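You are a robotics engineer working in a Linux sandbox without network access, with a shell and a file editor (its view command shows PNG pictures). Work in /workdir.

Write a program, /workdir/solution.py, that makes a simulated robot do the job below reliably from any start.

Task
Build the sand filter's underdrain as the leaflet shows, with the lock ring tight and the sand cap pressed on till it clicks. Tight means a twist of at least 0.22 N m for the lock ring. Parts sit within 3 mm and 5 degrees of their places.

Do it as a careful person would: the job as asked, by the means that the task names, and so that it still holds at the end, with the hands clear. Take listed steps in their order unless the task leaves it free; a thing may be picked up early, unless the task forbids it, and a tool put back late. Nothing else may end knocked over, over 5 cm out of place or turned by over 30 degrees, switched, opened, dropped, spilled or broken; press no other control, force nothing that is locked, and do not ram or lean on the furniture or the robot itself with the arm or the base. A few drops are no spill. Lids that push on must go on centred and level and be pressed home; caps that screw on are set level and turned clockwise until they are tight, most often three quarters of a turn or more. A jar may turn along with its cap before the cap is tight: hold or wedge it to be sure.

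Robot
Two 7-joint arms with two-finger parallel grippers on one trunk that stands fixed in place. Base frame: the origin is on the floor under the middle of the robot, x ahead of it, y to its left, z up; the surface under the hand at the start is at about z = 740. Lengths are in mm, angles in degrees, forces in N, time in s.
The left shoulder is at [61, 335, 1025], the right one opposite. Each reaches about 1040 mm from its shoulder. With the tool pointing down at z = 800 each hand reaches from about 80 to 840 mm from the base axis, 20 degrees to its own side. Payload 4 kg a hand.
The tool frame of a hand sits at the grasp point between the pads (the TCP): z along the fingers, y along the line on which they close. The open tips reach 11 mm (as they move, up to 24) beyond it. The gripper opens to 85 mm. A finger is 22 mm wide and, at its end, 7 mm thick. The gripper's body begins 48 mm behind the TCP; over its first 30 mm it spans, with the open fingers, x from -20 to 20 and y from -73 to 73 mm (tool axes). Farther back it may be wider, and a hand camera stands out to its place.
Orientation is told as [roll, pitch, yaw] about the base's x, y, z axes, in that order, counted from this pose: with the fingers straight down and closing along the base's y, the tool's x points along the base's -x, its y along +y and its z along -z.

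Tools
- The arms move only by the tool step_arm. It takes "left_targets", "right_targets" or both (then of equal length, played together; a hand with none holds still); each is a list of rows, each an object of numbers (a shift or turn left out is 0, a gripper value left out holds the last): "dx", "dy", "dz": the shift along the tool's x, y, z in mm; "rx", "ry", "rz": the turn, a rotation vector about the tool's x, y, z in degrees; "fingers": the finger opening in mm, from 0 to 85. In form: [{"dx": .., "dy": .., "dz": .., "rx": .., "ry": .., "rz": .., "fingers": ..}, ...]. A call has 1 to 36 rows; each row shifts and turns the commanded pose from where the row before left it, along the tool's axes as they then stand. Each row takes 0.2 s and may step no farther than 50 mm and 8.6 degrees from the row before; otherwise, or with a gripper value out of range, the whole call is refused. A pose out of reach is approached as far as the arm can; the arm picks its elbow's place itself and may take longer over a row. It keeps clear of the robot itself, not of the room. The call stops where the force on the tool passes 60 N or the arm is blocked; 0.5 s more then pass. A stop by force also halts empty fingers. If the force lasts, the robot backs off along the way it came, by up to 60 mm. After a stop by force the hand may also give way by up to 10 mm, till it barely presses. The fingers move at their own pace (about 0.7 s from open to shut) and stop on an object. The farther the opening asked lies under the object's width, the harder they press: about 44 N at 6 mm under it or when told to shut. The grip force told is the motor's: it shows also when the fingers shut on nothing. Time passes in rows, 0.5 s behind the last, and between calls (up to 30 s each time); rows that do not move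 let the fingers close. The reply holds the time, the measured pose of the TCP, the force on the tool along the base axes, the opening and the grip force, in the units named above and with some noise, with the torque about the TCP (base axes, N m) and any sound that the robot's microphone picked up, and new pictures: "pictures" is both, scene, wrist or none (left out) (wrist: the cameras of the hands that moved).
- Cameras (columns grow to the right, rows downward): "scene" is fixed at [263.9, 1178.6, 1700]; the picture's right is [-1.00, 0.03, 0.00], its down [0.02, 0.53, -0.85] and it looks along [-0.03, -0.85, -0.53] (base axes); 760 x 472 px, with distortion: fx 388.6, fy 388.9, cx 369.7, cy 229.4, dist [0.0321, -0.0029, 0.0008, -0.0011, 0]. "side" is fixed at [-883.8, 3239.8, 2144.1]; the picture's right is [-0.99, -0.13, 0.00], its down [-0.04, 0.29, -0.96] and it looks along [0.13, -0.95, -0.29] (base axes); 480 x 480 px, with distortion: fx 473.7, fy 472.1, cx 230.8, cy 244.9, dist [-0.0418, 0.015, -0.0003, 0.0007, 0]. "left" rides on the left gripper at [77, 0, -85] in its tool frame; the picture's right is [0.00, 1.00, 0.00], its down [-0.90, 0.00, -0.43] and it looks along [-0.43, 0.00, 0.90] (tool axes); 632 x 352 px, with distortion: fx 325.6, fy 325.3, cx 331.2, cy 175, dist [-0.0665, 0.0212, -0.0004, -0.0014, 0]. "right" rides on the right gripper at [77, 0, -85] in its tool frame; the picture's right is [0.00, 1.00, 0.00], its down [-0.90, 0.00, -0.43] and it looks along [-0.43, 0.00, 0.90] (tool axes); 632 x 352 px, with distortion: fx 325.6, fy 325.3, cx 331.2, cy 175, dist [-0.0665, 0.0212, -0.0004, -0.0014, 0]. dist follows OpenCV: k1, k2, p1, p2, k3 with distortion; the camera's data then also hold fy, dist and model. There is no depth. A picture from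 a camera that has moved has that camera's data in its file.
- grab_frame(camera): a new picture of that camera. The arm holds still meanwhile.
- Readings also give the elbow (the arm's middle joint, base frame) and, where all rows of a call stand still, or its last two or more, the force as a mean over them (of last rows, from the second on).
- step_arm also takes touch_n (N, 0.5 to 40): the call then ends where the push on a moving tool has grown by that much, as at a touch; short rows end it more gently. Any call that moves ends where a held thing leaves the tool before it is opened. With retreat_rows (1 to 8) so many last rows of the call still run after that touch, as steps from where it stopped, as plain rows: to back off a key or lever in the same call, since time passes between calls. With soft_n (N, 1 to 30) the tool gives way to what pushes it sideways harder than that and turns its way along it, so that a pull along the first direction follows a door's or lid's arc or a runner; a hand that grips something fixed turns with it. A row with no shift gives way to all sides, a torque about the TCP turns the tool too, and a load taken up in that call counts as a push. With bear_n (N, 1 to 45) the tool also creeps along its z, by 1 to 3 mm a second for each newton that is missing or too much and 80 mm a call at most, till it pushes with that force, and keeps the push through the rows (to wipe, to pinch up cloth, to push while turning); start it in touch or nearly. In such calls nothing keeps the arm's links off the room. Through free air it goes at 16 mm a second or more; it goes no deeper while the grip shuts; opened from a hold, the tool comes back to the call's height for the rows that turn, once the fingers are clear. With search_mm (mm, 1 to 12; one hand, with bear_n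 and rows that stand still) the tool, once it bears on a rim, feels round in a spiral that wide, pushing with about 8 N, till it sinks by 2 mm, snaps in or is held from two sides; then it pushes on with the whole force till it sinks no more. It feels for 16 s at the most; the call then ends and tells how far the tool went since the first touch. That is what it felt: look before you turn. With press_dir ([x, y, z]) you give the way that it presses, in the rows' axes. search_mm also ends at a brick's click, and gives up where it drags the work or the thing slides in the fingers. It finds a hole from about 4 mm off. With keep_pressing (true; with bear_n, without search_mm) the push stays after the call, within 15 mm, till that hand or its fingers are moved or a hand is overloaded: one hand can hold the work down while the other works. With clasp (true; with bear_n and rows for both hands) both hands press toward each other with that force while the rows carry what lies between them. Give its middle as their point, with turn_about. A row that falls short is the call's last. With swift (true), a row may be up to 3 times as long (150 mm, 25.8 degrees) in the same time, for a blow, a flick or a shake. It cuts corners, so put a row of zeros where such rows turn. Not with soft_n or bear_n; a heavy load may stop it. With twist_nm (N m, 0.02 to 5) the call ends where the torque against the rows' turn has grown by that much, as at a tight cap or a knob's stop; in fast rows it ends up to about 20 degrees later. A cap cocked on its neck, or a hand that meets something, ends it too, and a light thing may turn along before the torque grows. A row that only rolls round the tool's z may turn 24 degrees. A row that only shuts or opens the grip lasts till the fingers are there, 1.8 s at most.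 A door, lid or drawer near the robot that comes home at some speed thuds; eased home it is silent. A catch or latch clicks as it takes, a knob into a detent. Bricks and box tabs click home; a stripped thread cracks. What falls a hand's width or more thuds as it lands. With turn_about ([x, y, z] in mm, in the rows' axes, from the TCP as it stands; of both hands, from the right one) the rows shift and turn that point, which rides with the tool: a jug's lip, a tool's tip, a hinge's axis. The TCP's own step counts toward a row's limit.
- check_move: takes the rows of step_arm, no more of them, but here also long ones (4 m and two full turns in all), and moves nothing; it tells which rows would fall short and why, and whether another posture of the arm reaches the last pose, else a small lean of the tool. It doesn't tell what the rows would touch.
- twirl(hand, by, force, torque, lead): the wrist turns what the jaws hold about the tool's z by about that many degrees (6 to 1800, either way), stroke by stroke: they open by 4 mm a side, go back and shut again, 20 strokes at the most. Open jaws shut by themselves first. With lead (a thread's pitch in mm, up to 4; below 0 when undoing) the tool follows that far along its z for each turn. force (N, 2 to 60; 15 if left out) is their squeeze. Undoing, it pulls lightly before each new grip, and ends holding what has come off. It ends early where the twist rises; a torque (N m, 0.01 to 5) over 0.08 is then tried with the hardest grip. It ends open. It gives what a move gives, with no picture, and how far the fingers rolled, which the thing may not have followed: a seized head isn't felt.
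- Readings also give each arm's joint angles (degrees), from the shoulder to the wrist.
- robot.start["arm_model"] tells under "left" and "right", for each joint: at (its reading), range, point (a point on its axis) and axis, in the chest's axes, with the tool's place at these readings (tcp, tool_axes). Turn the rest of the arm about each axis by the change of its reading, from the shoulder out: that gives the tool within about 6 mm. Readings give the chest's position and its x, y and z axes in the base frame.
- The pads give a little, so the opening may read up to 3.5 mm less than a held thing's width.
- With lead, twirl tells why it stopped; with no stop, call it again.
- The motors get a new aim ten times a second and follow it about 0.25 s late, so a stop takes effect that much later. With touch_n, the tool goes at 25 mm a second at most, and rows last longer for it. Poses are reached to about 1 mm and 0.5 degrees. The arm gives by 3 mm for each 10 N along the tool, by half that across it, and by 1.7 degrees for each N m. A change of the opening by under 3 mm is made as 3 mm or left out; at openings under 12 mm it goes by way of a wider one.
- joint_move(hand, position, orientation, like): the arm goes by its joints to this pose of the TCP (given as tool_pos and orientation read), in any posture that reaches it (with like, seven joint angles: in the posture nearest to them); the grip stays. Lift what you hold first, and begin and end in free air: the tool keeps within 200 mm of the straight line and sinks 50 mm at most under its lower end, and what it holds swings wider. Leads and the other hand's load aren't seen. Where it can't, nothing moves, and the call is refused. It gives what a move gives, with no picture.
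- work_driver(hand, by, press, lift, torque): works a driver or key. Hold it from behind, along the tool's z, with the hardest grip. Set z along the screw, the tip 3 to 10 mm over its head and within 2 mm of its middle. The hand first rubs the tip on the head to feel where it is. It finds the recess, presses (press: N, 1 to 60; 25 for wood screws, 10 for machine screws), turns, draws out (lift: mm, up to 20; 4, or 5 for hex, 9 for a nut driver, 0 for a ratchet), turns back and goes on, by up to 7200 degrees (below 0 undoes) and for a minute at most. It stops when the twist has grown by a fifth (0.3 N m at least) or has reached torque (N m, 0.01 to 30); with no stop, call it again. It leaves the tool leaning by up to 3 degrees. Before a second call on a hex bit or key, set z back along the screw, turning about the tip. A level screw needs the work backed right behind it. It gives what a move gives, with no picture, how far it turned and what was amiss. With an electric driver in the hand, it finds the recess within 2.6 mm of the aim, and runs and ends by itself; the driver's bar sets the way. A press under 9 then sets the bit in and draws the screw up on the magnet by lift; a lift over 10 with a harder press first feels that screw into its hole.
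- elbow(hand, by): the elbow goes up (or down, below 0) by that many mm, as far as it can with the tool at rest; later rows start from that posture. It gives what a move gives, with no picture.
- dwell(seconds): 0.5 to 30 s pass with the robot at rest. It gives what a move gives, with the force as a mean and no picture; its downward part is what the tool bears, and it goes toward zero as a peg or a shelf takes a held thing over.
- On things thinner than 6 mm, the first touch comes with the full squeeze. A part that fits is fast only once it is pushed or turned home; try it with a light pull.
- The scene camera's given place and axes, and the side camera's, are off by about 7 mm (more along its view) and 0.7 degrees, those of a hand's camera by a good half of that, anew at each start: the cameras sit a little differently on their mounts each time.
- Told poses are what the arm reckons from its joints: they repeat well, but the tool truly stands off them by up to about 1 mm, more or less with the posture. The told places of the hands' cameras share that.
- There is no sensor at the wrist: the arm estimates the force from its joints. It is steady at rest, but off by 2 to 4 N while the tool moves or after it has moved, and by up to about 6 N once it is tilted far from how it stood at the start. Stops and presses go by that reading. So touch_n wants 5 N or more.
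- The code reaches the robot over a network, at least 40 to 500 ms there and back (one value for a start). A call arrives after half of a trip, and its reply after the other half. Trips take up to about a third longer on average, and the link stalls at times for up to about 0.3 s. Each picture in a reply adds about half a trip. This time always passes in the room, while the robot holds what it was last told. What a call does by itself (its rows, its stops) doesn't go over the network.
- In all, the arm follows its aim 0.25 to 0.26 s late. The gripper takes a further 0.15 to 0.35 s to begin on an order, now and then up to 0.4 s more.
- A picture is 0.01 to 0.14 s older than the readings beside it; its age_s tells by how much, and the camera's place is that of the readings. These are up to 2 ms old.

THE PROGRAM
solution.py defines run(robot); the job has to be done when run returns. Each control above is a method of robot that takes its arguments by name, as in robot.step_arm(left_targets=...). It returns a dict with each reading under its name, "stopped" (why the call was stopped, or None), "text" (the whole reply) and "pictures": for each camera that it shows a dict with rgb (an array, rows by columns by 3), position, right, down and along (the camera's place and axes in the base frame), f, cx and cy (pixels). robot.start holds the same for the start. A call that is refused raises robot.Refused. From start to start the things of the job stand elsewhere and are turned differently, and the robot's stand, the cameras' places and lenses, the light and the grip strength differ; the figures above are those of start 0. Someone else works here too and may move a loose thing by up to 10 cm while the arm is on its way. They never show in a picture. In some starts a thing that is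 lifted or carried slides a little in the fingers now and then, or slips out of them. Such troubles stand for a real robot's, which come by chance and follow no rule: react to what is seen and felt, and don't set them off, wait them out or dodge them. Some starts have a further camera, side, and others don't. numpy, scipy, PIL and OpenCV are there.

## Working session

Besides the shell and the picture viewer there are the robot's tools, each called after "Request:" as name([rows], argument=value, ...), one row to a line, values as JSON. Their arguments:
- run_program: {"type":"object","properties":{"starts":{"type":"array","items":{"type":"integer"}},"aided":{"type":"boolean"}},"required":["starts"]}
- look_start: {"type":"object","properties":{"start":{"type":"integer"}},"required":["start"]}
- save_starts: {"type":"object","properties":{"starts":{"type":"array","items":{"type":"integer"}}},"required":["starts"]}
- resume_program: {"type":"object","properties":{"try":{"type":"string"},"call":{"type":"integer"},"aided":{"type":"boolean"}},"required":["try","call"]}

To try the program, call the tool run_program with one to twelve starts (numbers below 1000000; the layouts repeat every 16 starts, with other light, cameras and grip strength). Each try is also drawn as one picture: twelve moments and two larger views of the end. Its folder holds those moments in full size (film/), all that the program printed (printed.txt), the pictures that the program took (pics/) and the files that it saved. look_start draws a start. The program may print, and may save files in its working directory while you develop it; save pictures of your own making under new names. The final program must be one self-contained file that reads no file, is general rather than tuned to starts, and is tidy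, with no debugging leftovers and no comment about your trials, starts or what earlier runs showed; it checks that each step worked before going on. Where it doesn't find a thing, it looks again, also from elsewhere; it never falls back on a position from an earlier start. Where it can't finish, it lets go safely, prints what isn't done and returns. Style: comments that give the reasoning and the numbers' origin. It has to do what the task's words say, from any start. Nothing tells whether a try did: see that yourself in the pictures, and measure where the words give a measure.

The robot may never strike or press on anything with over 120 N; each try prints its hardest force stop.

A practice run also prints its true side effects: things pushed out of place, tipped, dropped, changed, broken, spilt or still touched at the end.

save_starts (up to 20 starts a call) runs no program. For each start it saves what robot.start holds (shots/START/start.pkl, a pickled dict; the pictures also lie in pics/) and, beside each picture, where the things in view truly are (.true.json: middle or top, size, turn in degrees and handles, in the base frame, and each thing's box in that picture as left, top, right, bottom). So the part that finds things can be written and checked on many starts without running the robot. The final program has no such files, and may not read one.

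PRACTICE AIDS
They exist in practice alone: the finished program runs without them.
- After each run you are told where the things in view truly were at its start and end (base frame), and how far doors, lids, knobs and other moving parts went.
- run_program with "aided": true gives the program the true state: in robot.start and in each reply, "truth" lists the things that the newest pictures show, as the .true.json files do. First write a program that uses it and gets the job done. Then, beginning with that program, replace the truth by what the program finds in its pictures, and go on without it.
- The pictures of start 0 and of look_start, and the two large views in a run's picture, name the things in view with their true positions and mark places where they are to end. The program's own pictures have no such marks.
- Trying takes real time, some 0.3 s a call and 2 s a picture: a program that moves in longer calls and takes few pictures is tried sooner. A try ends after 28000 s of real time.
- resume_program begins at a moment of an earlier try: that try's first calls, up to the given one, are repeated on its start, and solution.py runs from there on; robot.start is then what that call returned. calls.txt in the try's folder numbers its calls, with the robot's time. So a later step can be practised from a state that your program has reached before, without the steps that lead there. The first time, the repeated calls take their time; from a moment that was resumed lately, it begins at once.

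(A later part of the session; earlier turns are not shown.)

View /workdir/runs/008_start3/film.png

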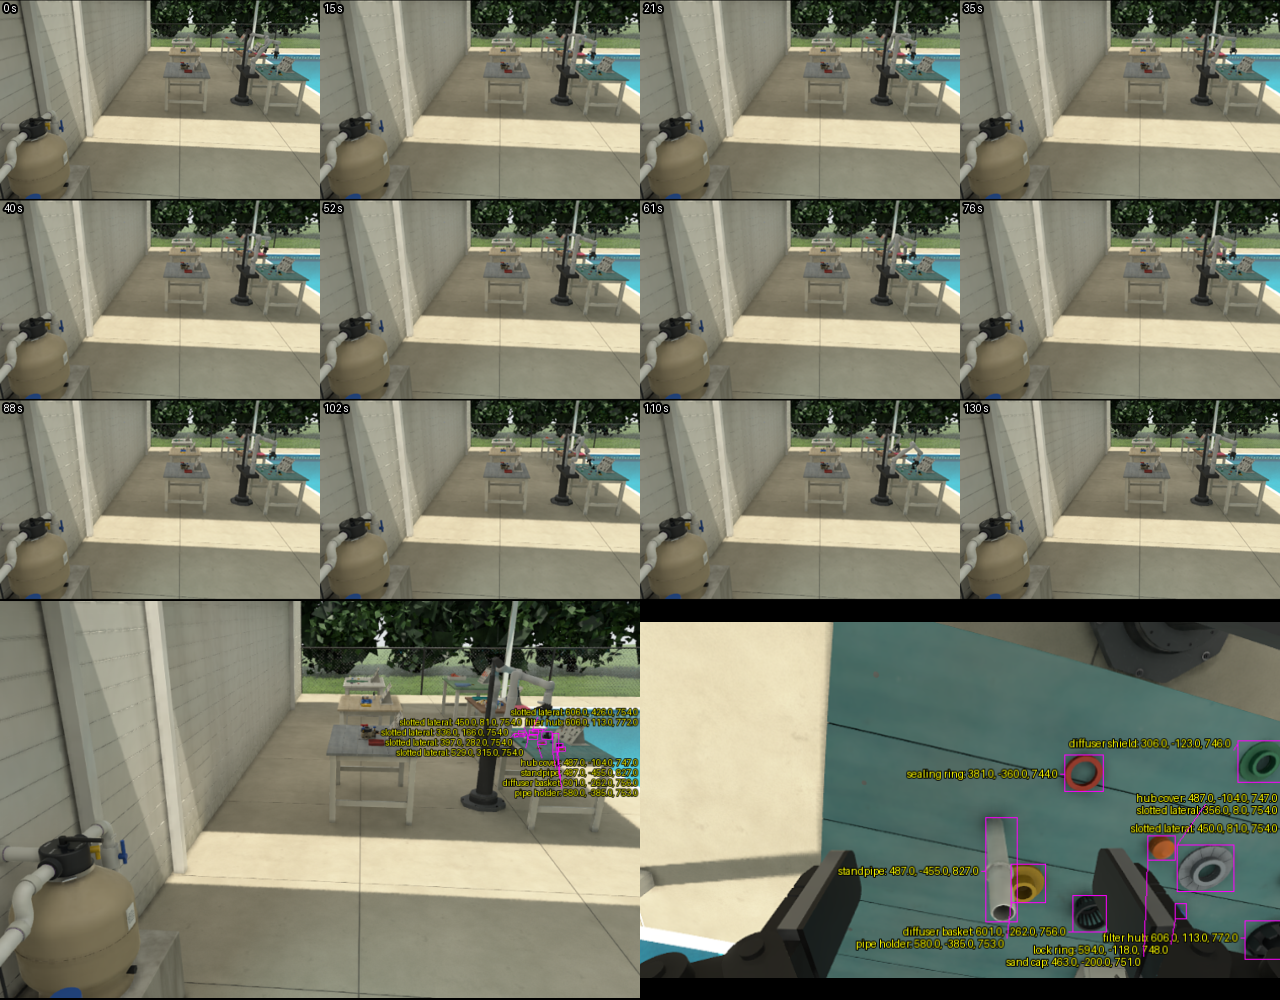

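```bash
cd /workdir; ls runs runs/008_start3; head -40 runs/008_start3/printed.txt; cat runs/008_start3/calls.txt | cut -c1-150; cat /tmp/lay.txt | cut -c1-420
```

```text
runs:
002_start3
003_start5
004_start3
005_start3
008_start0
008_start3

runs/008_start3:
calls.txt
film
film.png
p001.pkl
p001.png
p002.pkl
p002.png
p003.pkl
p003.png
p004.pkl
p004.png
p005.pkl
p005.png
p006.pkl
p006.png
p007.pkl
p007.png
p008.pkl
p008.png
p009.pkl
p009.png
p010.pkl
p010.png
p011.pkl
p011.png
p012.pkl
p012.png
p013.pkl
p013.png
p014.pkl
p014.png
p015.pkl
p015.png
p016.pkl
p016.png
p017.pkl
p017.png
p018.pkl
p018.png
p019.pkl
p019.png
p020.pkl
p020.png
p021.pkl
p021.png
p022.pkl
p022.png
pics
prep.state
printed.txt
solution.py
[12]   pic 1 left [ 500.3   60.3 1099.8]
[15]   pic 2 left [ 299.7  129.9 1099.4]
[18]   pic 3 left [ 330.3  419.9 1100.1]
[21]   pic 4 left [ 541.1  399.1 1100.3]
[24]   pic 5 left [ 399.8  249.6 1100.4]
[38]   pic 6 right [ 500.   -59.5 1098.4]
[40]   pic 7 right [ 300.6 -130.2 1098.6]
[44]   pic 8 right [ 330.5 -420.2 1099.2]
[46]   pic 9 right [ 541.5 -398.6 1099.8]
[49]   pic 10 right [ 400.1 -249.  1098.9]
[61]   pic 11 left [420.3 219.  870.2]
[64]   pic 12 left [406.7 159.6 855.5]
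[68]   pic 13 left [390.5 251.9 862.4]
[72]   pic 14 left [474.1 231.  858.3]
[76]   pic 15 left [403.2 178.3 862.4]
[80]   pic 16 left [414.7 228.9 869.5]
[94]   pic 17 right [ 499.8 -139.1  870. ]
[98]   pic 18 right [ 530.2 -192.4  855.1]
[102]   pic 19 right [ 455.6 -135.   862.6]
[106]   pic 20 right [531.8 -94.9 857.9]
[110]   pic 21 right [ 514.7 -181.4  862.6]
[113]   pic 22 right [ 489.  -136.3  869.8]
[130]      sand cap [ 462.39 -200.68  751.86] tilt 0.0 yaw 6.92 doubt 0.0
[130]      pipe holder [ 578.08 -385.35  753.46] tilt 0.0 yaw 2.08 doubt 0.0
[130]      lock ring [ 592.18 -118.09  748.46] tilt 0.0 yaw 7.21 doubt 0.0
[130]      filter hub [605.12 111.1  772.46] tilt 0.0 yaw 30.51 doubt 0.0
[130]      diffuser basket [ 599.47 -261.88  756.46] tilt 0.0 yaw 1.71 doubt 0.0
[130]      hub cover [ 486.45 -104.06  747.21] tilt 0.0 yaw -1.49 doubt 0.0
[130]      slotted lateral [528.25 314.18 754.46] tilt 90.0 yaw -46.48 doubt 0.0
[130]      slotted lateral [606.23 425.05 754.46] tilt 90.0 yaw -7.05 doubt 0.0
[130]      slotted lateral [450.32  79.63 754.46] tilt 90.0 yaw 128.16 doubt 0.0
[130]      sealing ring [ 378.91 -361.57  744.21] tilt 0.0 yaw 1.4 doubt 0.0
[130]      diffuser shield [ 306.37 -123.82  746.46] tilt 0.0 yaw 0.25 doubt 0.0
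[130]      slotted lateral [301.47 293.45 754.46] tilt 90.0 yaw -49.31 doubt 0.0
[130]      slotted lateral [334.11 167.13 754.46] tilt 90.0 yaw -166.6 doubt 0.0
[130]      slotted lateral [354.89   7.7  754.46] tilt 90.0 yaw -95.66 doubt 0.0
[130]      slotted lateral [396.79 278.9  754.46] tilt 90.0 yaw -63.19 doubt 0.0
[130]      slotted lateral [754.78 298.49 754.46] tilt 90.0 yaw 148.71 doubt 0.0
[130]      standpipe [ 484.56 -454.65  827.96] tilt 0.0 yaw 0.03 doubt 0.0
[130]      leaflet [808.13  -1.59 871.96] tilt 0.0 yaw 5.0 doubt 0.0
1 7.9 s step_arm
2 10.5 s step_arm
3 12.5 s step_arm
4 12.8 s grab_frame
5 15.2 s step_arm
6 15.4 s grab_frame
7 18.2 s step_arm
8 18.5 s grab_frame
9 21.0 s step_arm
10 21.3 s grab_frame
11 23.7 s step_arm
12 24.0 s grab_frame
13 26.9 s step_arm
14 34.9 s step_arm
15 37.8 s step_arm
16 38.1 s grab_frame
17 40.5 s step_arm
18 40.8 s grab_frame
19 43.5 s step_arm
20 43.8 s grab_frame
21 46.4 s step_arm
22 46.6 s grab_frame
23 49.0 s step_arm
24 49.3 s grab_frame
25 52.0 s step_arm
26 60.7 s step_arm
27 61.0 s grab_frame
28 64.3 s step_arm
29 64.6 s grab_frame
30 68.2 s step_arm
31 68.5 s grab_frame
32 72.3 s step_arm
33 72.6 s grab_frame
34 76.2 s step_arm
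35 76.5 s grab_frame
36 79.6 s step_arm
37 79.9 s grab_frame
38 87.8 s step_arm
39 94.4 s step_arm
40 94.7 s grab_frame
41 98.1 s step_arm
42 98.4 s grab_frame
43 102.0 s step_arm
44 102.2 s grab_frame
45 106.0 s step_arm
46 106.3 s grab_frame
47 109.9 s step_arm
48 110.2 s grab_frame
49 113.3 s step_arm
50 113.6 s grab_frame
51 127.9 s step_arm
52 129.8 s step_arm
== 0 [445.5, 114.2, 1095.5] [447.8, -308.1, 1067.4] [-0.1, 0.0, 1024.9] ['scene', 'right', 'left', 'side'] [ 263.9 1178.6 1700. ]
   diffuser basket [627.0, -447.0, 756.0] [58.0, 57.0, 32.0] 28.0 0 [740.0, 772.0] 
   diffuser shield [465.0, 9.0, 746.0] [58.0, 58.0, 12.0] 130.0 0 [740.0, 752.0] 
   filter hub [582.0, -8.0, 772.0] [90.0, 90.0, 64.0] -15.0 0 [740.0, 804.0] 
   hub cover [398.0, -293.0, 747.0] [89.0, 89.0, 14.0] -136.0 0 [740.0, 754.0] 
   lock ring [376.0, -122.0, 748.0] [56.0, 56.0, 16.0] -165.0 0 [740.0, 756.0] 
   sand cap [611.0, -217.0, 751.0] [33.0, 33.0, 23.0] -4.0 0 [740.0, 763.0] 
   sealing ring [512.0, -150.0, 744.0] [50.0, 50.0, 8.0] 33.0 0 [740.0, 748.0] 
   slotted lateral [450.0, 114.0, 754.0] [100.0, 28.0, 28.0] -154.0 0 [740.0, 768.0] 
   slotted lateral [455.0, 192.0, 754.0] [100.0, 28.0, 28.0] 1.0 0 [740.0, 768.0] 
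   slotted lateral [473.0, 296.0, 754.0] [100.0, 28.0, 28.0] -140.0 0 [740.0, 768.0] 
   slotted lateral [571.0, 177.0, 754.0] [100.0, 28.0, 28.0] -113.0 0 [740.0, 768.0] 
   slotted lateral [629.0, 322.0, 754.0] [100.0, 28.0, 28.0] 38.0 0 [740.0, 768.0] 
   slotted lateral [736.0, 177.0, 754.0] [100.0, 28.0, 28.0] -77.0 0 [740.0, 768.0] 
   slotted lateral [761.0, 422.0, 754.0] [100.0, 28.0, 28.0] 96.0 0 [740.0, 768.0] 
   slotted lateral [775.0, 280.0, 754.0] [100.0, 28.0, 28.0] 164.0 0 [740.0, 768.0] 
   standpipe [838.0, -268.0, 827.0] [33.0, 33.0, 175.0] -99.0 0 [740.0, 915.0] 
== 1 [448.4, 104.9, 1034.9] [456.8, -294.5, 1067.0] [-0.1, -0.0, 1024.8] ['scene', 'right', 'left', 'side'] [-112.9 1364.7 1524.8]
   diffuser basket [766.0, -215.0, 756.0] [58.0, 57.0, 32.0] 14.0 0 [740.0, 772.0] 
   diffuser shield [484.0, -36.0, 746.0] [58.0, 58.0, 12.0] -62.0 0 [740.0, 752.0] 
   filter hub [599.0, -111.0, 772.0] [90.0, 90.0, 64.0] 0.0 0 [740.0, 804.0] 
   hub cover [467.0, -156.0, 747.0] [89.0, 89.0, 14.0] 17.0 0 [740.0, 754.0] 
   lock ring [656.0, -510.0, 748.0] [56.0, 56.0, 16.0] 2.0 0 [740.0, 756.0] 
   sand cap [488.0, -254.0, 751.0] [33.0, 33.0, 23.0] -91.0 0 [740.0, 763.0] 
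   sealing ring [522.0, -385.0, 744.0] [50.0, 50.0, 8.0] -27.0 0 [740.0, 748.0] 
   slotted lateral [470.0, 361.0, 754.0] [100.0, 28.0, 28.0] -101.0 0 [740.0, 768.0] 
   slotted lateral [498.0, 157.0, 754.0] [100.0, 28.0, 28.0] 171.0 0 [740.0, 768.0] 
   slotted lateral [509.0, 61.0, 754.0] [100.0, 28.0, 28.0] -156.0 0 [740.0, 768.0] 
   slotted lateral [604.0, 259.0, 754.0] [100.0, 28.0, 28.0] -88.0 0 [740.0, 768.0] 
   slotted lateral [664.0, 113.0, 754.0] [100.0, 28.0, 28.0] 103.0 0 [740.0, 768.0] 
   slotted lateral [813.0, 182.0, 754.0] [100.0, 28.0, 28.0] -10.0 0 [740.0, 768.0] 
   slotted lateral [820.0, 292.0, 754.0] [100.0, 28.0, 28.0] 70.0 0 [740.0, 768.0] 
   slotted lateral [874.0, 390.0, 754.0] [100.0, 28.0, 28.0] -5.0 0 [740.0, 768.0] 
   standpipe [827.0, -141.0, 827.0] [33.0, 33.0, 175.0] 112.0 0 [740.0, 915.0] 
== 2 [449.4, 94.1, 1083.0] [558.0, -358.3, 988.6] [-0.0, -0.3, 1024.8] ['scene', 'right', 'left', 'side'] [-2680.1 -4647.1  1955.3]
   diffuser basket [524.0, -324.0, 756.0] [58.0, 57.0, 32.0] 33.0 0 [740.0, 772.0] 
   diffuser shield [594.0, -90.0, 746.0] [58.0, 58.0, 12.0] -23.0 0 [740.0, 752.0] 
   filter hub [398.0, -19.0, 772.0] [90.0, 90.0, 64.0] -73.0 0 [740.0, 804.0] 
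   hub cover [383.0, -241.0, 747.0] [89.0, 89.0, 14.0] 144.0 0 [740.0, 754.0] 
   lock ring [370.0, -129.0, 748.0] [56.0, 56.0, 16.0] 91.0 0 [740.0, 756.0] 
   sand cap [558.0, -463.0, 751.0] [33.0, 33.0, 23.0] -127.0 0 [740.0, 763.0] 
   sealing ring [413.0, -351.0, 744.0] [50.0, 50.0, 8.0] -166.0 0 [740.0, 748.0] 
   slotted lateral [368.0, 168.0, 754.0] [100.0, 28.0, 28.0] 101.0 0 [740.0, 768.0] 
   slotted lateral [385.0, 352.0, 754.0] [100.0, 28.0, 28.0] -120.0 0 [740.0, 768.0] 
   slotted lateral [484.0, 207.0, 754.0] [100.0, 28.0, 28.0] 112.0 0 [740.0, 768.0] 
   slotted lateral [521.0, 47.0, 754.0] [100.0, 28.0, 28.0] -38.0 0 [740.0, 768.0] 
   slotted lateral [559.0, 391.0, 754.0] [100.0, 28.0, 28.0] -13.0 0 [740.0, 768.0] 
   slotted lateral [598.0, 242.0, 754.0] [100.0, 28.0, 28.0] 12.0 0 [740.0, 768.0] 
   slotted lateral [654.0, 84.0, 754.0] [100.0, 28.0, 28.0] -84.0 0 [740.0, 768.0] 
   slotted lateral [759.0, 240.0, 754.0] [100.0, 28.0, 28.0] 175.0 0 [740.0, 768.0] 
   standpipe [492.0, -429.0, 827.0] [33.0, 33.0, 175.0] 51.0 0 [740.0, 915.0] 
== 3 [412.5, 202.6, 1077.3] [529.4, -120.5, 1014.7] [0.0, 0.1, 1024.6] ['scene', 'right', 'left', 'side'] [-1390.6 -5474.3  2053.6]
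   diffuser basket [601.0, -262.0, 756.0] [58.0, 57.0, 32.0] 101.0 0 [740.0, 772.0] 
   diffuser shield [306.0, -123.0, 746.0] [58.0, 58.0, 12.0] 94.0 0 [740.0, 752.0] 
   filter hub [606.0, 113.0, 772.0] [90.0, 90.0, 64.0] -104.0 0 [740.0, 804.0] 
   hub cover [487.0, -104.0, 747.0] [89.0, 89.0, 14.0] -168.0 0 [740.0, 754.0] 
   leaflet [808.0, 0.0, 873.0] [420.0, 193.0, 265.0] -85.0 0 [740.0, 1005.0] 
   lock ring [594.0, -118.0, 748.0] [56.0, 56.0, 16.0] -97.0 0 [740.0, 756.0] 
   sand cap [463.0, -200.0, 751.0] [33.0, 33.0, 23.0] -58.0 0 [740.0, 763.0] 
   slotted lateral [301.0, 296.0, 754.0] [100.0, 28.0, 28.0] -49.0 0 [740.0, 768.0] 
   slotted lateral [336.0, 166.0, 754.0] [100.0, 28.0, 28.0] -167.0 0 [740.0, 768.0] 
   slotted lateral [356.0, 8.0, 754.0] [100.0, 28.0, 28.0] -96.0 0 [740.0, 768.0] 
   slotted lateral [397.0, 282.0, 754.0] [100.0, 28.0, 28.0] -63.0 0 [740.0, 768.0] 
   slotted lateral [450.0, 81.0, 754.0] [100.0, 28.0, 28.0] 129.0 0 [740.0, 768.0] 
   slotted lateral [529.0, 315.0, 754.0] [100.0, 28.0, 28.0] -46.0 0 [740.0, 768.0] 
   slotted lateral [606.0, 426.0, 754.0] [100.0, 28.0, 28.0] -6.0 0 [740.0, 768.0] 
   slotted lateral [756.0, 300.0, 754.0] [100.0, 28.0, 28.0] 149.0 0 [740.0, 768.0] 
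   standpipe [487.0, -455.0, 827.0] [33.0, 33.0, 175.0] 102.0 0 [740.0, 915.0] 
== 4 [409.3, 208.4, 1090.7] [531.1, -116.7, 1015.6] [0.1, 0.1, 1024.8] ['scene', 'right', 'left', 'side'] [-307.4 1603.1 2249.1]
   diffuser basket [653.0, 75.0, 756.0] [58.0, 57.0, 32.0] -13.0 0 [740.0, 772.0] 
   diffuser shield [789.0, -354.0, 746.0] [58.0, 58.0, 12.0] -165.0 0 [740.0, 752.0] 
   filter hub [778.0, 60.0, 772.0] [90.0, 90.0, 64.0] -1.0 0 [740.0, 804.0] 
   hub cover [538.0, -311.0, 747.0] [89.0, 89.0, 14.0] 118.0 0 [740.0, 754.0] 
   lock ring [503.0, -24.0, 748.0] [56.0, 56.0, 16.0] -95.0 0 [740.0, 756.0] 
   sand cap [732.0, -68.0, 751.0] [33.0, 33.0, 23.0] 19.0 0 [740.0, 763.0] 
   sealing ring [548.0, -175.0, 744.0] [50.0, 50.0, 8.0] -146.0 0 [740.0, 748.0] 
   slotted lateral [482.0, 504.0, 754.0] [100.0, 28.0, 28.0] -76.0 0 [740.0, 768.0] 
   slotted lateral [488.0, 265.0, 754.0] [100.0, 28.0, 28.0] -91.0 0 [740.0, 768.0] 
   slotted lateral [580.0, 215.0, 754.0] [100.0, 28.0, 28.0] -16.0 0 [740.0, 768.0] 
   slotted lateral [633.0, 403.0, 754.0] [100.0, 28.0, 28.0] 91.0 0 [740.0, 768.0] 
   slotted lateral [644.0, 569.0, 754.0] [100.0, 28.0, 28.0] -61.0 0 [740.0, 768.0] 
   slotted lateral [723.0, 502.0, 754.0] [100.0, 28.0, 28.0] -93.0 0 [740.0, 768.0] 
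   slotted lateral [758.0, 220.0, 754.0] [100.0, 28.0, 28.0] 180.0 0 [740.0, 768.0] 
   slotted lateral [776.0, 311.0, 754.0] [100.0, 28.0, 28.0] 112.0 0 [740.0, 768.0] 
   standpipe [829.0, -247.0, 827.0] [33.0, 33.0, 175.0] 27.0 0 [740.0, 915.0] 
== 5 [504.6, 202.5, 1017.4] [434.6, -151.1, 1085.0] [0.1, -0.0, 1024.6] ['scene', 'right', 'left', 'side'] [ 157.3 1273.3 1697.3]
   diffuser basket [752.0, -159.0, 756.0] [58.0, 57.0, 32.0] 28.0 0 [740.0, 772.0] 
   diffuser shield [619.0, -299.0, 746.0] [58.0, 58.0, 12.0] 123.0 0 [740.0, 752.0] 
   filter hub [555.0, 4.0, 772.0] [90.0, 90.0, 64.0] -171.0 0 [740.0, 804.0] 
   hub cover [497.0, -360.0, 747.0] [89.0, 89.0, 14.0] 2.0 0 [740.0, 754.0] 
   lock ring [676.0, 41.0, 748.0] [56.0, 56.0, 16.0] 21.0 0 [740.0, 756.0] 
   sand cap [447.0, 14.0, 751.0] [33.0, 33.0, 23.0] 175.0 0 [740.0, 763.0] 
   sealing ring [573.0, -131.0, 744.0] [50.0, 50.0, 8.0] 80.0 0 [740.0, 748.0] 
   slotted lateral [522.0, 241.0, 754.0] [100.0, 28.0, 28.0] -133.0 0 [740.0, 768.0] 
   slotted lateral [533.0, 394.0, 754.0] [100.0, 28.0, 28.0] -134.0 0 [740.0, 768.0] 
   slotted lateral [571.0, 113.0, 754.0] [100.0, 28.0, 28.0] -21.0 0 [740.0, 768.0] 
   slotted lateral [654.0, 341.0, 754.0] [100.0, 28.0, 28.0] -3.0 0 [740.0, 768.0] 
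   slotted lateral [731.0, 162.0, 754.0] [100.0, 28.0, 28.0] -164.0 0 [740.0, 768.0] 
   slotted lateral [748.0, 254.0, 754.0] [100.0, 28.0, 28.0] 33.0 0 [740.0, 768.0] 
   slotted lateral [781.0, 486.0, 754.0] [100.0, 28.0, 28.0] -52.0 0 [740.0, 768.0] 
   slotted lateral [845.0, 349.0, 754.0] [100.0, 28.0, 28.0] -107.0 0 [740.0, 768.0] 
   standpipe [688.0, -39.0, 827.0] [33.0, 33.0, 175.0] -71.0 0 [740.0, 915.0] 
== 6 [474.8, 265.1, 1081.5] [519.9, -157.3, 1020.4] [-0.0, -0.0, 1024.7] ['scene', 'right', 'left', 'side'] [-278.5 2093.7 1694.1]
   diffuser basket [484.0, -93.0, 756.0] [58.0, 57.0, 32.0] 40.0 0 [740.0, 772.0] 
   diffuser shield [487.0, -355.0, 746.0] [58.0, 58.0, 12.0] -19.0 0 [740.0, 752.0] 
   filter hub [527.0, 110.0, 772.0] [90.0, 90.0, 64.0] 101.0 0 [740.0, 804.0] 
   hub cover [662.0, -90.0, 747.0] [89.0, 89.0, 14.0] -78.0 0 [740.0, 754.0] 
   lock ring [638.0, 18.0, 748.0] [56.0, 56.0, 16.0] 101.0 0 [740.0, 756.0] 
   sand cap [770.0, -300.0, 751.0] [33.0, 33.0, 23.0] 155.0 0 [740.0, 763.0] 
   sealing ring [354.0, -114.0, 744.0] [50.0, 50.0, 8.0] 26.0 0 [740.0, 748.0] 
   slotted lateral [360.0, 280.0, 754.0] [100.0, 28.0, 28.0] 12.0 0 [740.0, 768.0] 
   slotted lateral [402.0, 470.0, 754.0] [100.0, 28.0, 28.0] -91.0 0 [740.0, 768.0] 
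   slotted lateral [406.0, 147.0, 754.0] [100.0, 28.0, 28.0] 64.0 0 [740.0, 768.0] 
   slotted lateral [472.0, 310.0, 754.0] [100.0, 28.0, 28.0] 113.0 0 [740.0, 768.0] 
   slotted lateral [580.0, 333.0, 754.0] [100.0, 28.0, 28.0] 92.0 0 [740.0, 768.0] 
   slotted lateral [640.0, 296.0, 754.0] [100.0, 28.0, 28.0] -88.0 0 [740.0, 768.0] 
   slotted lateral [656.0, 183.0, 754.0] [100.0, 28.0, 28.0] -47.0 0 [740.0, 768.0] 
   slotted lateral [797.0, 317.0, 754.0] [100.0, 28.0, 28.0] -21.0 0 [740.0, 768.0] 
   standpipe [391.0, -13.0, 827.0] [33.0, 33.0, 175.0] 80.0 0 [740.0, 915.0] 
== 7 [470.0, 272.8, 1037.3] [484.4, -246.6, 1061.7] [-0.0, -0.1, 1024.9] ['scene', 'right', 'left', 'side'] [-2166.2 -4538.   1742.2]
   diffuser basket [627.0, 75.0, 756.0] [58.0, 57.0, 32.0] -172.0 0 [740.0, 772.0] 
   diffuser shield [666.0, -236.0, 746.0] [58.0, 58.0, 12.0] -115.0 0 [740.0, 752.0] 
   filter hub [558.0, -90.0, 772.0] [90.0, 90.0, 64.0] -83.0 0 [740.0, 804.0] 
   hub cover [399.0, -66.0, 747.0] [89.0, 89.0, 14.0] 11.0 0 [740.0, 754.0] 
   lock ring [507.0, -273.0, 748.0] [56.0, 56.0, 16.0] 137.0 0 [740.0, 756.0] 
   sand cap [569.0, -194.0, 751.0] [33.0, 33.0, 23.0] 76.0 0 [740.0, 763.0] 
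   sealing ring [363.0, -179.0, 744.0] [50.0, 50.0, 8.0] 88.0 0 [740.0, 748.0] 
   slotted lateral [384.0, 32.0, 754.0] [100.0, 28.0, 28.0] 177.0 0 [740.0, 768.0] 
   slotted lateral [404.0, 303.0, 754.0] [100.0, 28.0, 28.0] 151.0 0 [740.0, 768.0] 
   slotted lateral [431.0, 444.0, 754.0] [100.0, 28.0, 28.0] 105.0 0 [740.0, 768.0] 
   slotted lateral [526.0, 230.0, 754.0] [100.0, 28.0, 28.0] -3.0 0 [740.0, 768.0] 
   slotted lateral [530.0, 28.0, 754.0] [100.0, 28.0, 28.0] -81.0 0 [740.0, 768.0] 
   slotted lateral [564.0, 362.0, 754.0] [100.0, 28.0, 28.0] -104.0 0 [740.0, 768.0] 
   slotted lateral [651.0, 185.0, 754.0] [100.0, 28.0, 28.0] -63.0 0 [740.0, 768.0] 
   slotted lateral [662.0, 437.0, 754.0] [100.0, 28.0, 28.0] 54.0 0 [740.0, 768.0] 
   standpipe [539.0, -377.0, 827.0] [33.0, 33.0, 175.0] 129.0 0 [740.0, 915.0] 
== 8 [442.6, 124.8, 1087.8] [473.2, -268.3, 1039.9] [-0.1, 0.0, 1024.8] ['scene', 'right', 'left', 'side'] [-1407.7 -5461.5  1631.2]
   diffuser basket [666.0, -426.0, 756.0] [58.0, 57.0, 32.0] 14.0 0 [740.0, 772.0] 
   diffuser shield [525.0, -95.0, 746.0] [58.0, 58.0, 12.0] 105.0 0 [740.0, 752.0] 
   filter hub [403.0, 108.0, 772.0] [90.0, 90.0, 64.0] -21.0 0 [740.0, 804.0] 
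   hub cover [472.0, -215.0, 747.0] [89.0, 89.0, 14.0] -86.0 0 [740.0, 754.0] 
   lock ring [615.0, -105.0, 748.0] [56.0, 56.0, 16.0] 164.0 0 [740.0, 756.0] 
   sand cap [592.0, -375.0, 751.0] [33.0, 33.0, 23.0] 41.0 0 [740.0, 763.0] 
   sealing ring [440.0, -340.0, 744.0] [50.0, 50.0, 8.0] 33.0 0 [740.0, 748.0] 
   slotted lateral [367.0, 288.0, 754.0] [100.0, 28.0, 28.0] 124.0 0 [740.0, 768.0] 
   slotted lateral [429.0, 486.0, 754.0] [100.0, 28.0, 28.0] 48.0 0 [740.0, 768.0] 
   slotted lateral [532.0, 207.0, 754.0] [100.0, 28.0, 28.0] 174.0 0 [740.0, 768.0] 
   slotted lateral [534.0, 127.0, 754.0] [100.0, 28.0, 28.0] 7.0 0 [740.0, 768.0] 
   slotted lateral [555.0, 43.0, 754.0] [100.0, 28.0, 28.0] 17.0 0 [740.0, 768.0] 
   slotted lateral [646.0, 340.0, 754.0] [100.0, 28.0, 28.0] 139.0 0 [740.0, 768.0] 
   slotted lateral [652.0, 508.0, 754.0] [100.0, 28.0, 28.0] 127.0 0 [740.0, 768.0] 
   slotted lateral [722.0, 105.0, 754.0] [100.0, 28.0, 28.0] 98.0 0 [740.0, 768.0] 
   standpipe [640.0, 119.0, 827.0] [33.0, 33.0, 175.0] 146.0 0 [740.0, 915.0] 
== 9 [540.8, 54.4, 1064.5] [466.4, -419.5, 1046.0] [0.1, 0.3, 1024.7] ['scene', 'right', 'left', 'side'] [-1044.2 -4676.8  1996.7]
   diffuser basket [619.0, -256.0, 756.0] [58.0, 57.0, 32.0] 119.0 0 [740.0, 772.0] 
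   diffuser shield [480.0, -255.0, 746.0] [58.0, 58.0, 12.0] 80.0 0 [740.0, 752.0] 
   filter hub [581.0, -119.0, 772.0] [90.0, 90.0, 64.0] -171.0 0 [740.0, 804.0] 
   hub cover [421.0, -385.0, 747.0] [89.0, 89.0, 14.0] 97.0 0 [740.0, 754.0] 
   lock ring [429.0, -508.0, 748.0] [56.0, 56.0, 16.0] 94.0 0 [740.0, 756.0] 
   sand cap [529.0, -366.0, 751.0] [33.0, 33.0, 23.0] -81.0 0 [740.0, 763.0] 
   sealing ring [413.0, -40.0, 744.0] [50.0, 50.0, 8.0] 173.0 0 [740.0, 748.0] 
   slotted lateral [400.0, 226.0, 754.0] [100.0, 28.0, 28.0] 109.0 0 [740.0, 768.0] 
   slotted lateral [510.0, -18.0, 754.0] [100.0, 28.0, 28.0] -177.0 0 [740.0, 768.0] 
   slotted lateral [519.0, 191.0, 754.0] [100.0, 28.0, 28.0] -168.0 0 [740.0, 768.0] 
   slotted lateral [600.0, 79.0, 754.0] [100.0, 28.0, 28.0] 159.0 0 [740.0, 768.0] 
   slotted lateral [623.0, 360.0, 754.0] [100.0, 28.0, 28.0] 71.0 0 [740.0, 768.0] 
   slotted lateral [655.0, -4.0, 754.0] [100.0, 28.0, 28.0] -179.0 0 [740.0, 768.0] 
   slotted lateral [659.0, 217.0, 754.0] [100.0, 28.0, 28.0] -19.0 0 [740.0, 768.0] 
   slotted lateral [730.0, 104.0, 754.0] [100.0, 28.0, 28.0] 114.0 0 [740.0, 768.0] 
   standpipe [750.0, -472.0, 827.0] [33.0, 33.0, 175.0] 15.0 0 [740.0, 915.0] 
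== 10 [511.3, 183.0, 988.3] [496.4, -222.2, 1038.5] [0.0, 0.0, 1024.9] ['scene', 'right', 'left', 'side'] [-1622.4 -5547.4  1906.9]
   diffuser basket [491.0, -85.0, 756.0] [58.0, 57.0, 32.0] 162.0 0 [740.0, 772.0] 
   diffuser shield [638.0, -163.0, 746.0] [58.0, 58.0, 12.0] 88.0 0 [740.0, 752.0] 
   filter hub [767.0, -22.0, 772.0] [90.0, 90.0, 64.0] -162.0 0 [740.0, 804.0] 
   hub cover [753.0, -236.0, 747.0] [89.0, 89.0, 14.0] 88.0 0 [740.0, 754.0] 
   lock ring [712.0, -519.0, 748.0] [56.0, 56.0, 16.0] -94.0 0 [740.0, 756.0] 
   sand cap [566.0, -493.0, 751.0] [33.0, 33.0, 23.0] 173.0 0 [740.0, 763.0] 
   sealing ring [523.0, -367.0, 744.0] [50.0, 50.0, 8.0] -9.0 0 [740.0, 748.0] 
   slotted lateral [442.0, 272.0, 754.0] [100.0, 28.0, 28.0] -54.0 0 [740.0, 768.0] 
   slotted lateral [480.0, 74.0, 754.0] [100.0, 28.0, 28.0] -120.0 0 [740.0, 768.0] 
   slotted lateral [519.0, 288.0, 754.0] [100.0, 28.0, 28.0] 96.0 0 [740.0, 768.0] 
   slotted lateral [593.0, 144.0, 754.0] [100.0, 28.0, 28.0] 114.0 0 [740.0, 768.0] 
   slotted lateral [600.0, 31.0, 754.0] [100.0, 28.0, 28.0] -132.0 0 [740.0, 768.0] 
   slotted lateral [644.0, 348.0, 754.0] [100.0, 28.0, 28.0] -62.0 0 [740.0, 768.0] 
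   slotted lateral [701.0, 117.0, 754.0] [100.0, 28.0, 28.0] -114.0 0 [740.0, 768.0] 
   slotted lateral [774.0, 360.0, 754.0] [100.0, 28.0, 28.0] 90.0 0 [740.0, 768.0] 
   standpipe [589.0, -344.0, 827.0] [33.0, 33.0, 175.0] 60.0 0 [740.0, 915.0] 
== 11 [432.7, 155.2, 1080.3] [509.6, -189.2, 994.7] [-0.1, -0.1, 1024.8] ['scene', 'right', 'left', 'side'] [-128.3 2032.4 1843.2]
   diffuser basket [462.0, -238.0, 756.0] [58.0, 57.0, 32.0] 118.0 0 [740.0, 772.0] 
   diffuser shield [813.0, -383.0, 746.0] [58.0, 58.0, 12.0] -33.0 0 [740.0, 752.0] 
   filter hub [438.0, 276.0, 772.0] [90.0, 90.0, 64.0] 71.0 0 [740.0, 804.0] 
   hub cover [838.0, -269.0, 747.0] [89.0, 89.0, 14.0] -177.0 0 [740.0, 754.0] 
   lock ring [618.0, -157.0, 748.0] [56.0, 56.0, 16.0] -4.0 0 [740.0, 756.0] 
   sand cap [469.0, -435.0, 751.0] [33.0, 33.0, 23.0] -123.0 0 [740.0, 763.0] 
   sealing ring [643.0, -429.0, 744.0] [50.0, 50.0, 8.0] -136.0 0 [740.0, 748.0] 
   slotted lateral [444.0, 421.0, 754.0] [100.0, 28.0, 28.0] -37.0 0 [740.0, 768.0] 
   slotted lateral [446.0, -109.0, 754.0] [100.0, 28.0, 28.0] 93.0 0 [740.0, 768.0] 
   slotted lateral [469.0, 60.0, 754.0] [100.0, 28.0, 28.0] -89.0 0 [740.0, 768.0] 
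   slotted lateral [576.0, 78.0, 754.0] [100.0, 28.0, 28.0] 0.0 0 [740.0, 768.0] 
   slotted lateral [609.0, -26.0, 754.0] [100.0, 28.0, 28.0] -41.0 0 [740.0, 768.0] 
   slotted lateral [616.0, 187.0, 754.0] [100.0, 28.0, 28.0] 118.0 0 [740.0, 768.0] 
   slotted lateral [629.0, 373.0, 754.0] [100.0, 28.0, 28.0] -90.0 0 [740.0, 768.0] 
   slotted lateral [725.0, 395.0, 754.0] [100.0, 28.0, 28.0] 97.0 0 [740.0, 768.0] 
   standpipe [684.0, -221.0, 827.0] [33.0, 33.0, 175.0] -77.0 0 [740.0, 915.0] 
== 12 [510.6, 185.8, 1035.4] [501.7, -210.1, 1036.3] [0.1, 0.1, 1024.9] ['scene', 'right', 'left', 'side'] [-2502.6 -4234.2  2109.7]
   diffuser basket [632.0, -245.0, 756.0] [58.0, 57.0, 32.0] -111.0 0 [740.0, 772.0] 
   filter hub [620.0, -73.0, 772.0] [90.0, 90.0, 64.0] 155.0 0 [740.0, 804.0] 
   hub cover [406.0, -124.0, 747.0] [89.0, 89.0, 14.0] 177.0 0 [740.0, 754.0] 
   leaflet [823.0, -73.0, 873.0] [420.0, 193.0, 265.0] -94.0 0 [740.0, 1005.0] 
   lock ring [393.0, -245.0, 748.0] [56.0, 56.0, 16.0] 102.0 0 [740.0, 756.0] 
   pipe holder [580.0, -385.0, 753.0] [72.0, 72.0, 26.0] -90.0 0 [740.0, 766.0] 
   sand cap [523.0, -122.0, 751.0] [33.0, 33.0, 23.0] 2.0 0 [740.0, 763.0] 
   sealing ring [401.0, -454.0, 744.0] [50.0, 50.0, 8.0] 136.0 0 [740.0, 748.0] 
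   slotted lateral [307.0, 242.0, 754.0] [100.0, 28.0, 28.0] 113.0 0 [740.0, 768.0] 
   slotted lateral [423.0, 362.0, 754.0] [100.0, 28.0, 28.0] -53.0 0 [740.0, 768.0] 
   slotted lateral [435.0, 247.0, 754.0] [100.0, 28.0, 28.0] -16.0 0 [740.0, 768.0] 
   slotted lateral [437.0, 105.0, 754.0] [100.0, 28.0, 28.0] 130.0 0 [740.0, 768.0] 
   slotted lateral [447.0, 447.0, 754.0] [100.0, 28.0, 28.0] -175.0 0 [740.0, 768.0] 
   slotted lateral [574.0, 183.0, 754.0] [100.0, 28.0, 28.0] -168.0 0 [740.0, 768.0] 
   slotted lateral [644.0, 65.0, 754.0] [100.0, 28.0, 28.0] 35.0 0 [740.0, 768.0] 
   standpipe [477.0, -354.0, 827.0] [33.0, 33.0, 175.0] -144.0 0 [740.0, 915.0] 
== 13 [501.6, 208.5, 1037.9] [556.9, -323.4, 992.8] [-0.1, -0.1, 1025.0] ['scene', 'right', 'left', 'side'] [-724.  2653.9 1733.5]
   diffuser basket [626.0, 77.0, 756.0] [58.0, 57.0, 32.0] 108.0 0 [740.0, 772.0] 
   diffuser shield [495.0, 6.0, 746.0] [58.0, 58.0, 12.0] -150.0 0 [740.0, 752.0] 
   filter hub [386.0, -210.0, 772.0] [90.0, 90.0, 64.0] -43.0 0 [740.0, 804.0] 
   hub cover [365.0, -38.0, 747.0] [89.0, 89.0, 14.0] -10.0 0 [740.0, 754.0] 
   lock ring [488.0, -448.0, 748.0] [56.0, 56.0, 16.0] 46.0 0 [740.0, 756.0] 
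   sand cap [378.0, -310.0, 751.0] [33.0, 33.0, 23.0] 2.0 0 [740.0, 763.0] 
   sealing ring [732.0, -306.0, 744.0] [50.0, 50.0, 8.0] 55.0 0 [740.0, 748.0] 
   slotted lateral [346.0, 170.0, 754.0] [100.0, 28.0, 28.0] -95.0 0 [740.0, 768.0] 
   slotted lateral [381.0, 316.0, 754.0] [100.0, 28.0, 28.0] 98.0 0 [740.0, 768.0] 
   slotted lateral [388.0, 557.0, 754.0] [100.0, 28.0, 28.0] -59.0 0 [740.0, 768.0] 
   slotted lateral [443.0, 265.0, 754.0] [100.0, 28.0, 28.0] -90.0 0 [740.0, 768.0] 
   slotted lateral [516.0, 116.0, 754.0] [100.0, 28.0, 28.0] 133.0 0 [740.0, 768.0] 
   slotted lateral [550.0, 280.0, 754.0] [100.0, 28.0, 28.0] 158.0 0 [740.0, 768.0] 
   slotted lateral [560.0, 410.0, 754.0] [100.0, 28.0, 28.0] -169.0 0 [740.0, 768.0] 
   slotted lateral [640.0, 311.0, 754.0] [100.0, 28.0, 28.0] 95.0 0 [740.0, 768.0] 
   standpipe [517.0, -98.0, 827.0] [33.0, 33.0, 175.0] -82.0 0 [740.0, 915.0] 
== 14 [486.3, 243.5, 1065.4] [494.8, -225.8, 1063.8] [0.0, 0.0, 1024.7] ['scene', 'right', 'left', 'side'] [-194.5 1341.5 1560.3]
   diffuser basket [649.0, -15.0, 756.0] [58.0, 57.0, 32.0] -56.0 0 [740.0, 772.0] 
   diffuser shield [738.0, -193.0, 746.0] [58.0, 58.0, 12.0] -89.0 0 [740.0, 752.0] 
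   filter hub [433.0, -149.0, 772.0] [90.0, 90.0, 64.0] -87.0 0 [740.0, 804.0] 
   hub cover [430.0, -335.0, 747.0] [89.0, 89.0, 14.0] -108.0 0 [740.0, 754.0] 
   lock ring [640.0, -157.0, 748.0] [56.0, 56.0, 16.0] -87.0 0 [740.0, 756.0] 
   sand cap [570.0, -25.0, 751.0] [33.0, 33.0, 23.0] -135.0 0 [740.0, 763.0] 
   sealing ring [477.0, -49.0, 744.0] [50.0, 50.0, 8.0] 177.0 0 [740.0, 748.0] 
   slotted lateral [477.0, 483.0, 754.0] [100.0, 28.0, 28.0] 59.0 0 [740.0, 768.0] 
   slotted lateral [482.0, 328.0, 754.0] [100.0, 28.0, 28.0] -158.0 0 [740.0, 768.0] 
   slotted lateral [494.0, 66.0, 754.0] [100.0, 28.0, 28.0] -157.0 0 [740.0, 768.0] 
   slotted lateral [602.0, 460.0, 754.0] [100.0, 28.0, 28.0] -79.0 0 [740.0, 768.0] 
   slotted lateral [650.0, 144.0, 754.0] [100.0, 28.0, 28.0] 115.0 0 [740.0, 768.0] 
   slotted lateral [700.0, 270.0, 754.0] [100.0, 28.0, 28.0] 179.0 0 [740.0, 768.0] 
   slotted lateral [732.0, 143.0, 754.0] [100.0, 28.0, 28.0] -100.0 0 [740.0, 768.0] 
   slotted lateral [811.0, 322.0, 754.0] [100.0, 28.0, 28.0] 81.0 0 [740.0, 768.0] 
   standpipe [629.0, -380.0, 827.0] [33.0, 33.0, 175.0] -19.0 0 [740.0, 915.0] 
== 15 [421.8, 185.7, 1096.6] [477.0, -260.0, 1003.5] [0.0, -0.1, 1025.0] ['scene', 'right', 'left', 'side'] [-244.5 1994.5 1595.8]
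   diffuser basket [697.0, -122.0, 756.0] [58.0, 57.0, 32.0] 84.0 0 [740.0, 772.0] 
   diffuser shield [375.0, -326.0, 746.0] [58.0, 58.0, 12.0] 58.0 0 [740.0, 752.0] 
   filter hub [603.0, 66.0, 772.0] [90.0, 90.0, 64.0] -35.0 0 [740.0, 804.0] 
   hub cover [516.0, -283.0, 747.0] [89.0, 89.0, 14.0] 144.0 0 [740.0, 754.0] 
   lock ring [502.0, -493.0, 748.0] [56.0, 56.0, 16.0] -149.0 0 [740.0, 756.0] 
   sand cap [425.0, -410.0, 751.0] [33.0, 33.0, 23.0] 133.0 0 [740.0, 763.0] 
   sealing ring [562.0, -63.0, 744.0] [50.0, 50.0, 8.0] -131.0 0 [740.0, 748.0] 
   slotted lateral [348.0, -111.0, 754.0] [100.0, 28.0, 28.0] 79.0 0 [740.0, 768.0] 
   slotted lateral [383.0, 111.0, 754.0] [100.0, 28.0, 28.0] -155.0 0 [740.0, 768.0] 
   slotted lateral [410.0, -20.0, 754.0] [100.0, 28.0, 28.0] 90.0 0 [740.0, 768.0] 
   slotted lateral [411.0, 226.0, 754.0] [100.0, 28.0, 28.0] -88.0 0 [740.0, 768.0] 
   slotted lateral [439.0, 394.0, 754.0] [100.0, 28.0, 28.0] -36.0 0 [740.0, 768.0] 
   slotted lateral [466.0, -8.0, 754.0] [100.0, 28.0, 28.0] 105.0 0 [740.0, 768.0] 
   slotted lateral [526.0, 204.0, 754.0] [100.0, 28.0, 28.0] 114.0 0 [740.0, 768.0] 
   slotted lateral [821.0, 174.0, 754.0] [100.0, 28.0, 28.0] 22.0 0 [740.0, 768.0] 
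   standpipe [499.0, -408.0, 827.0] [33.0, 33.0, 175.0] -138.0 0 [740.0, 915.0] 
```

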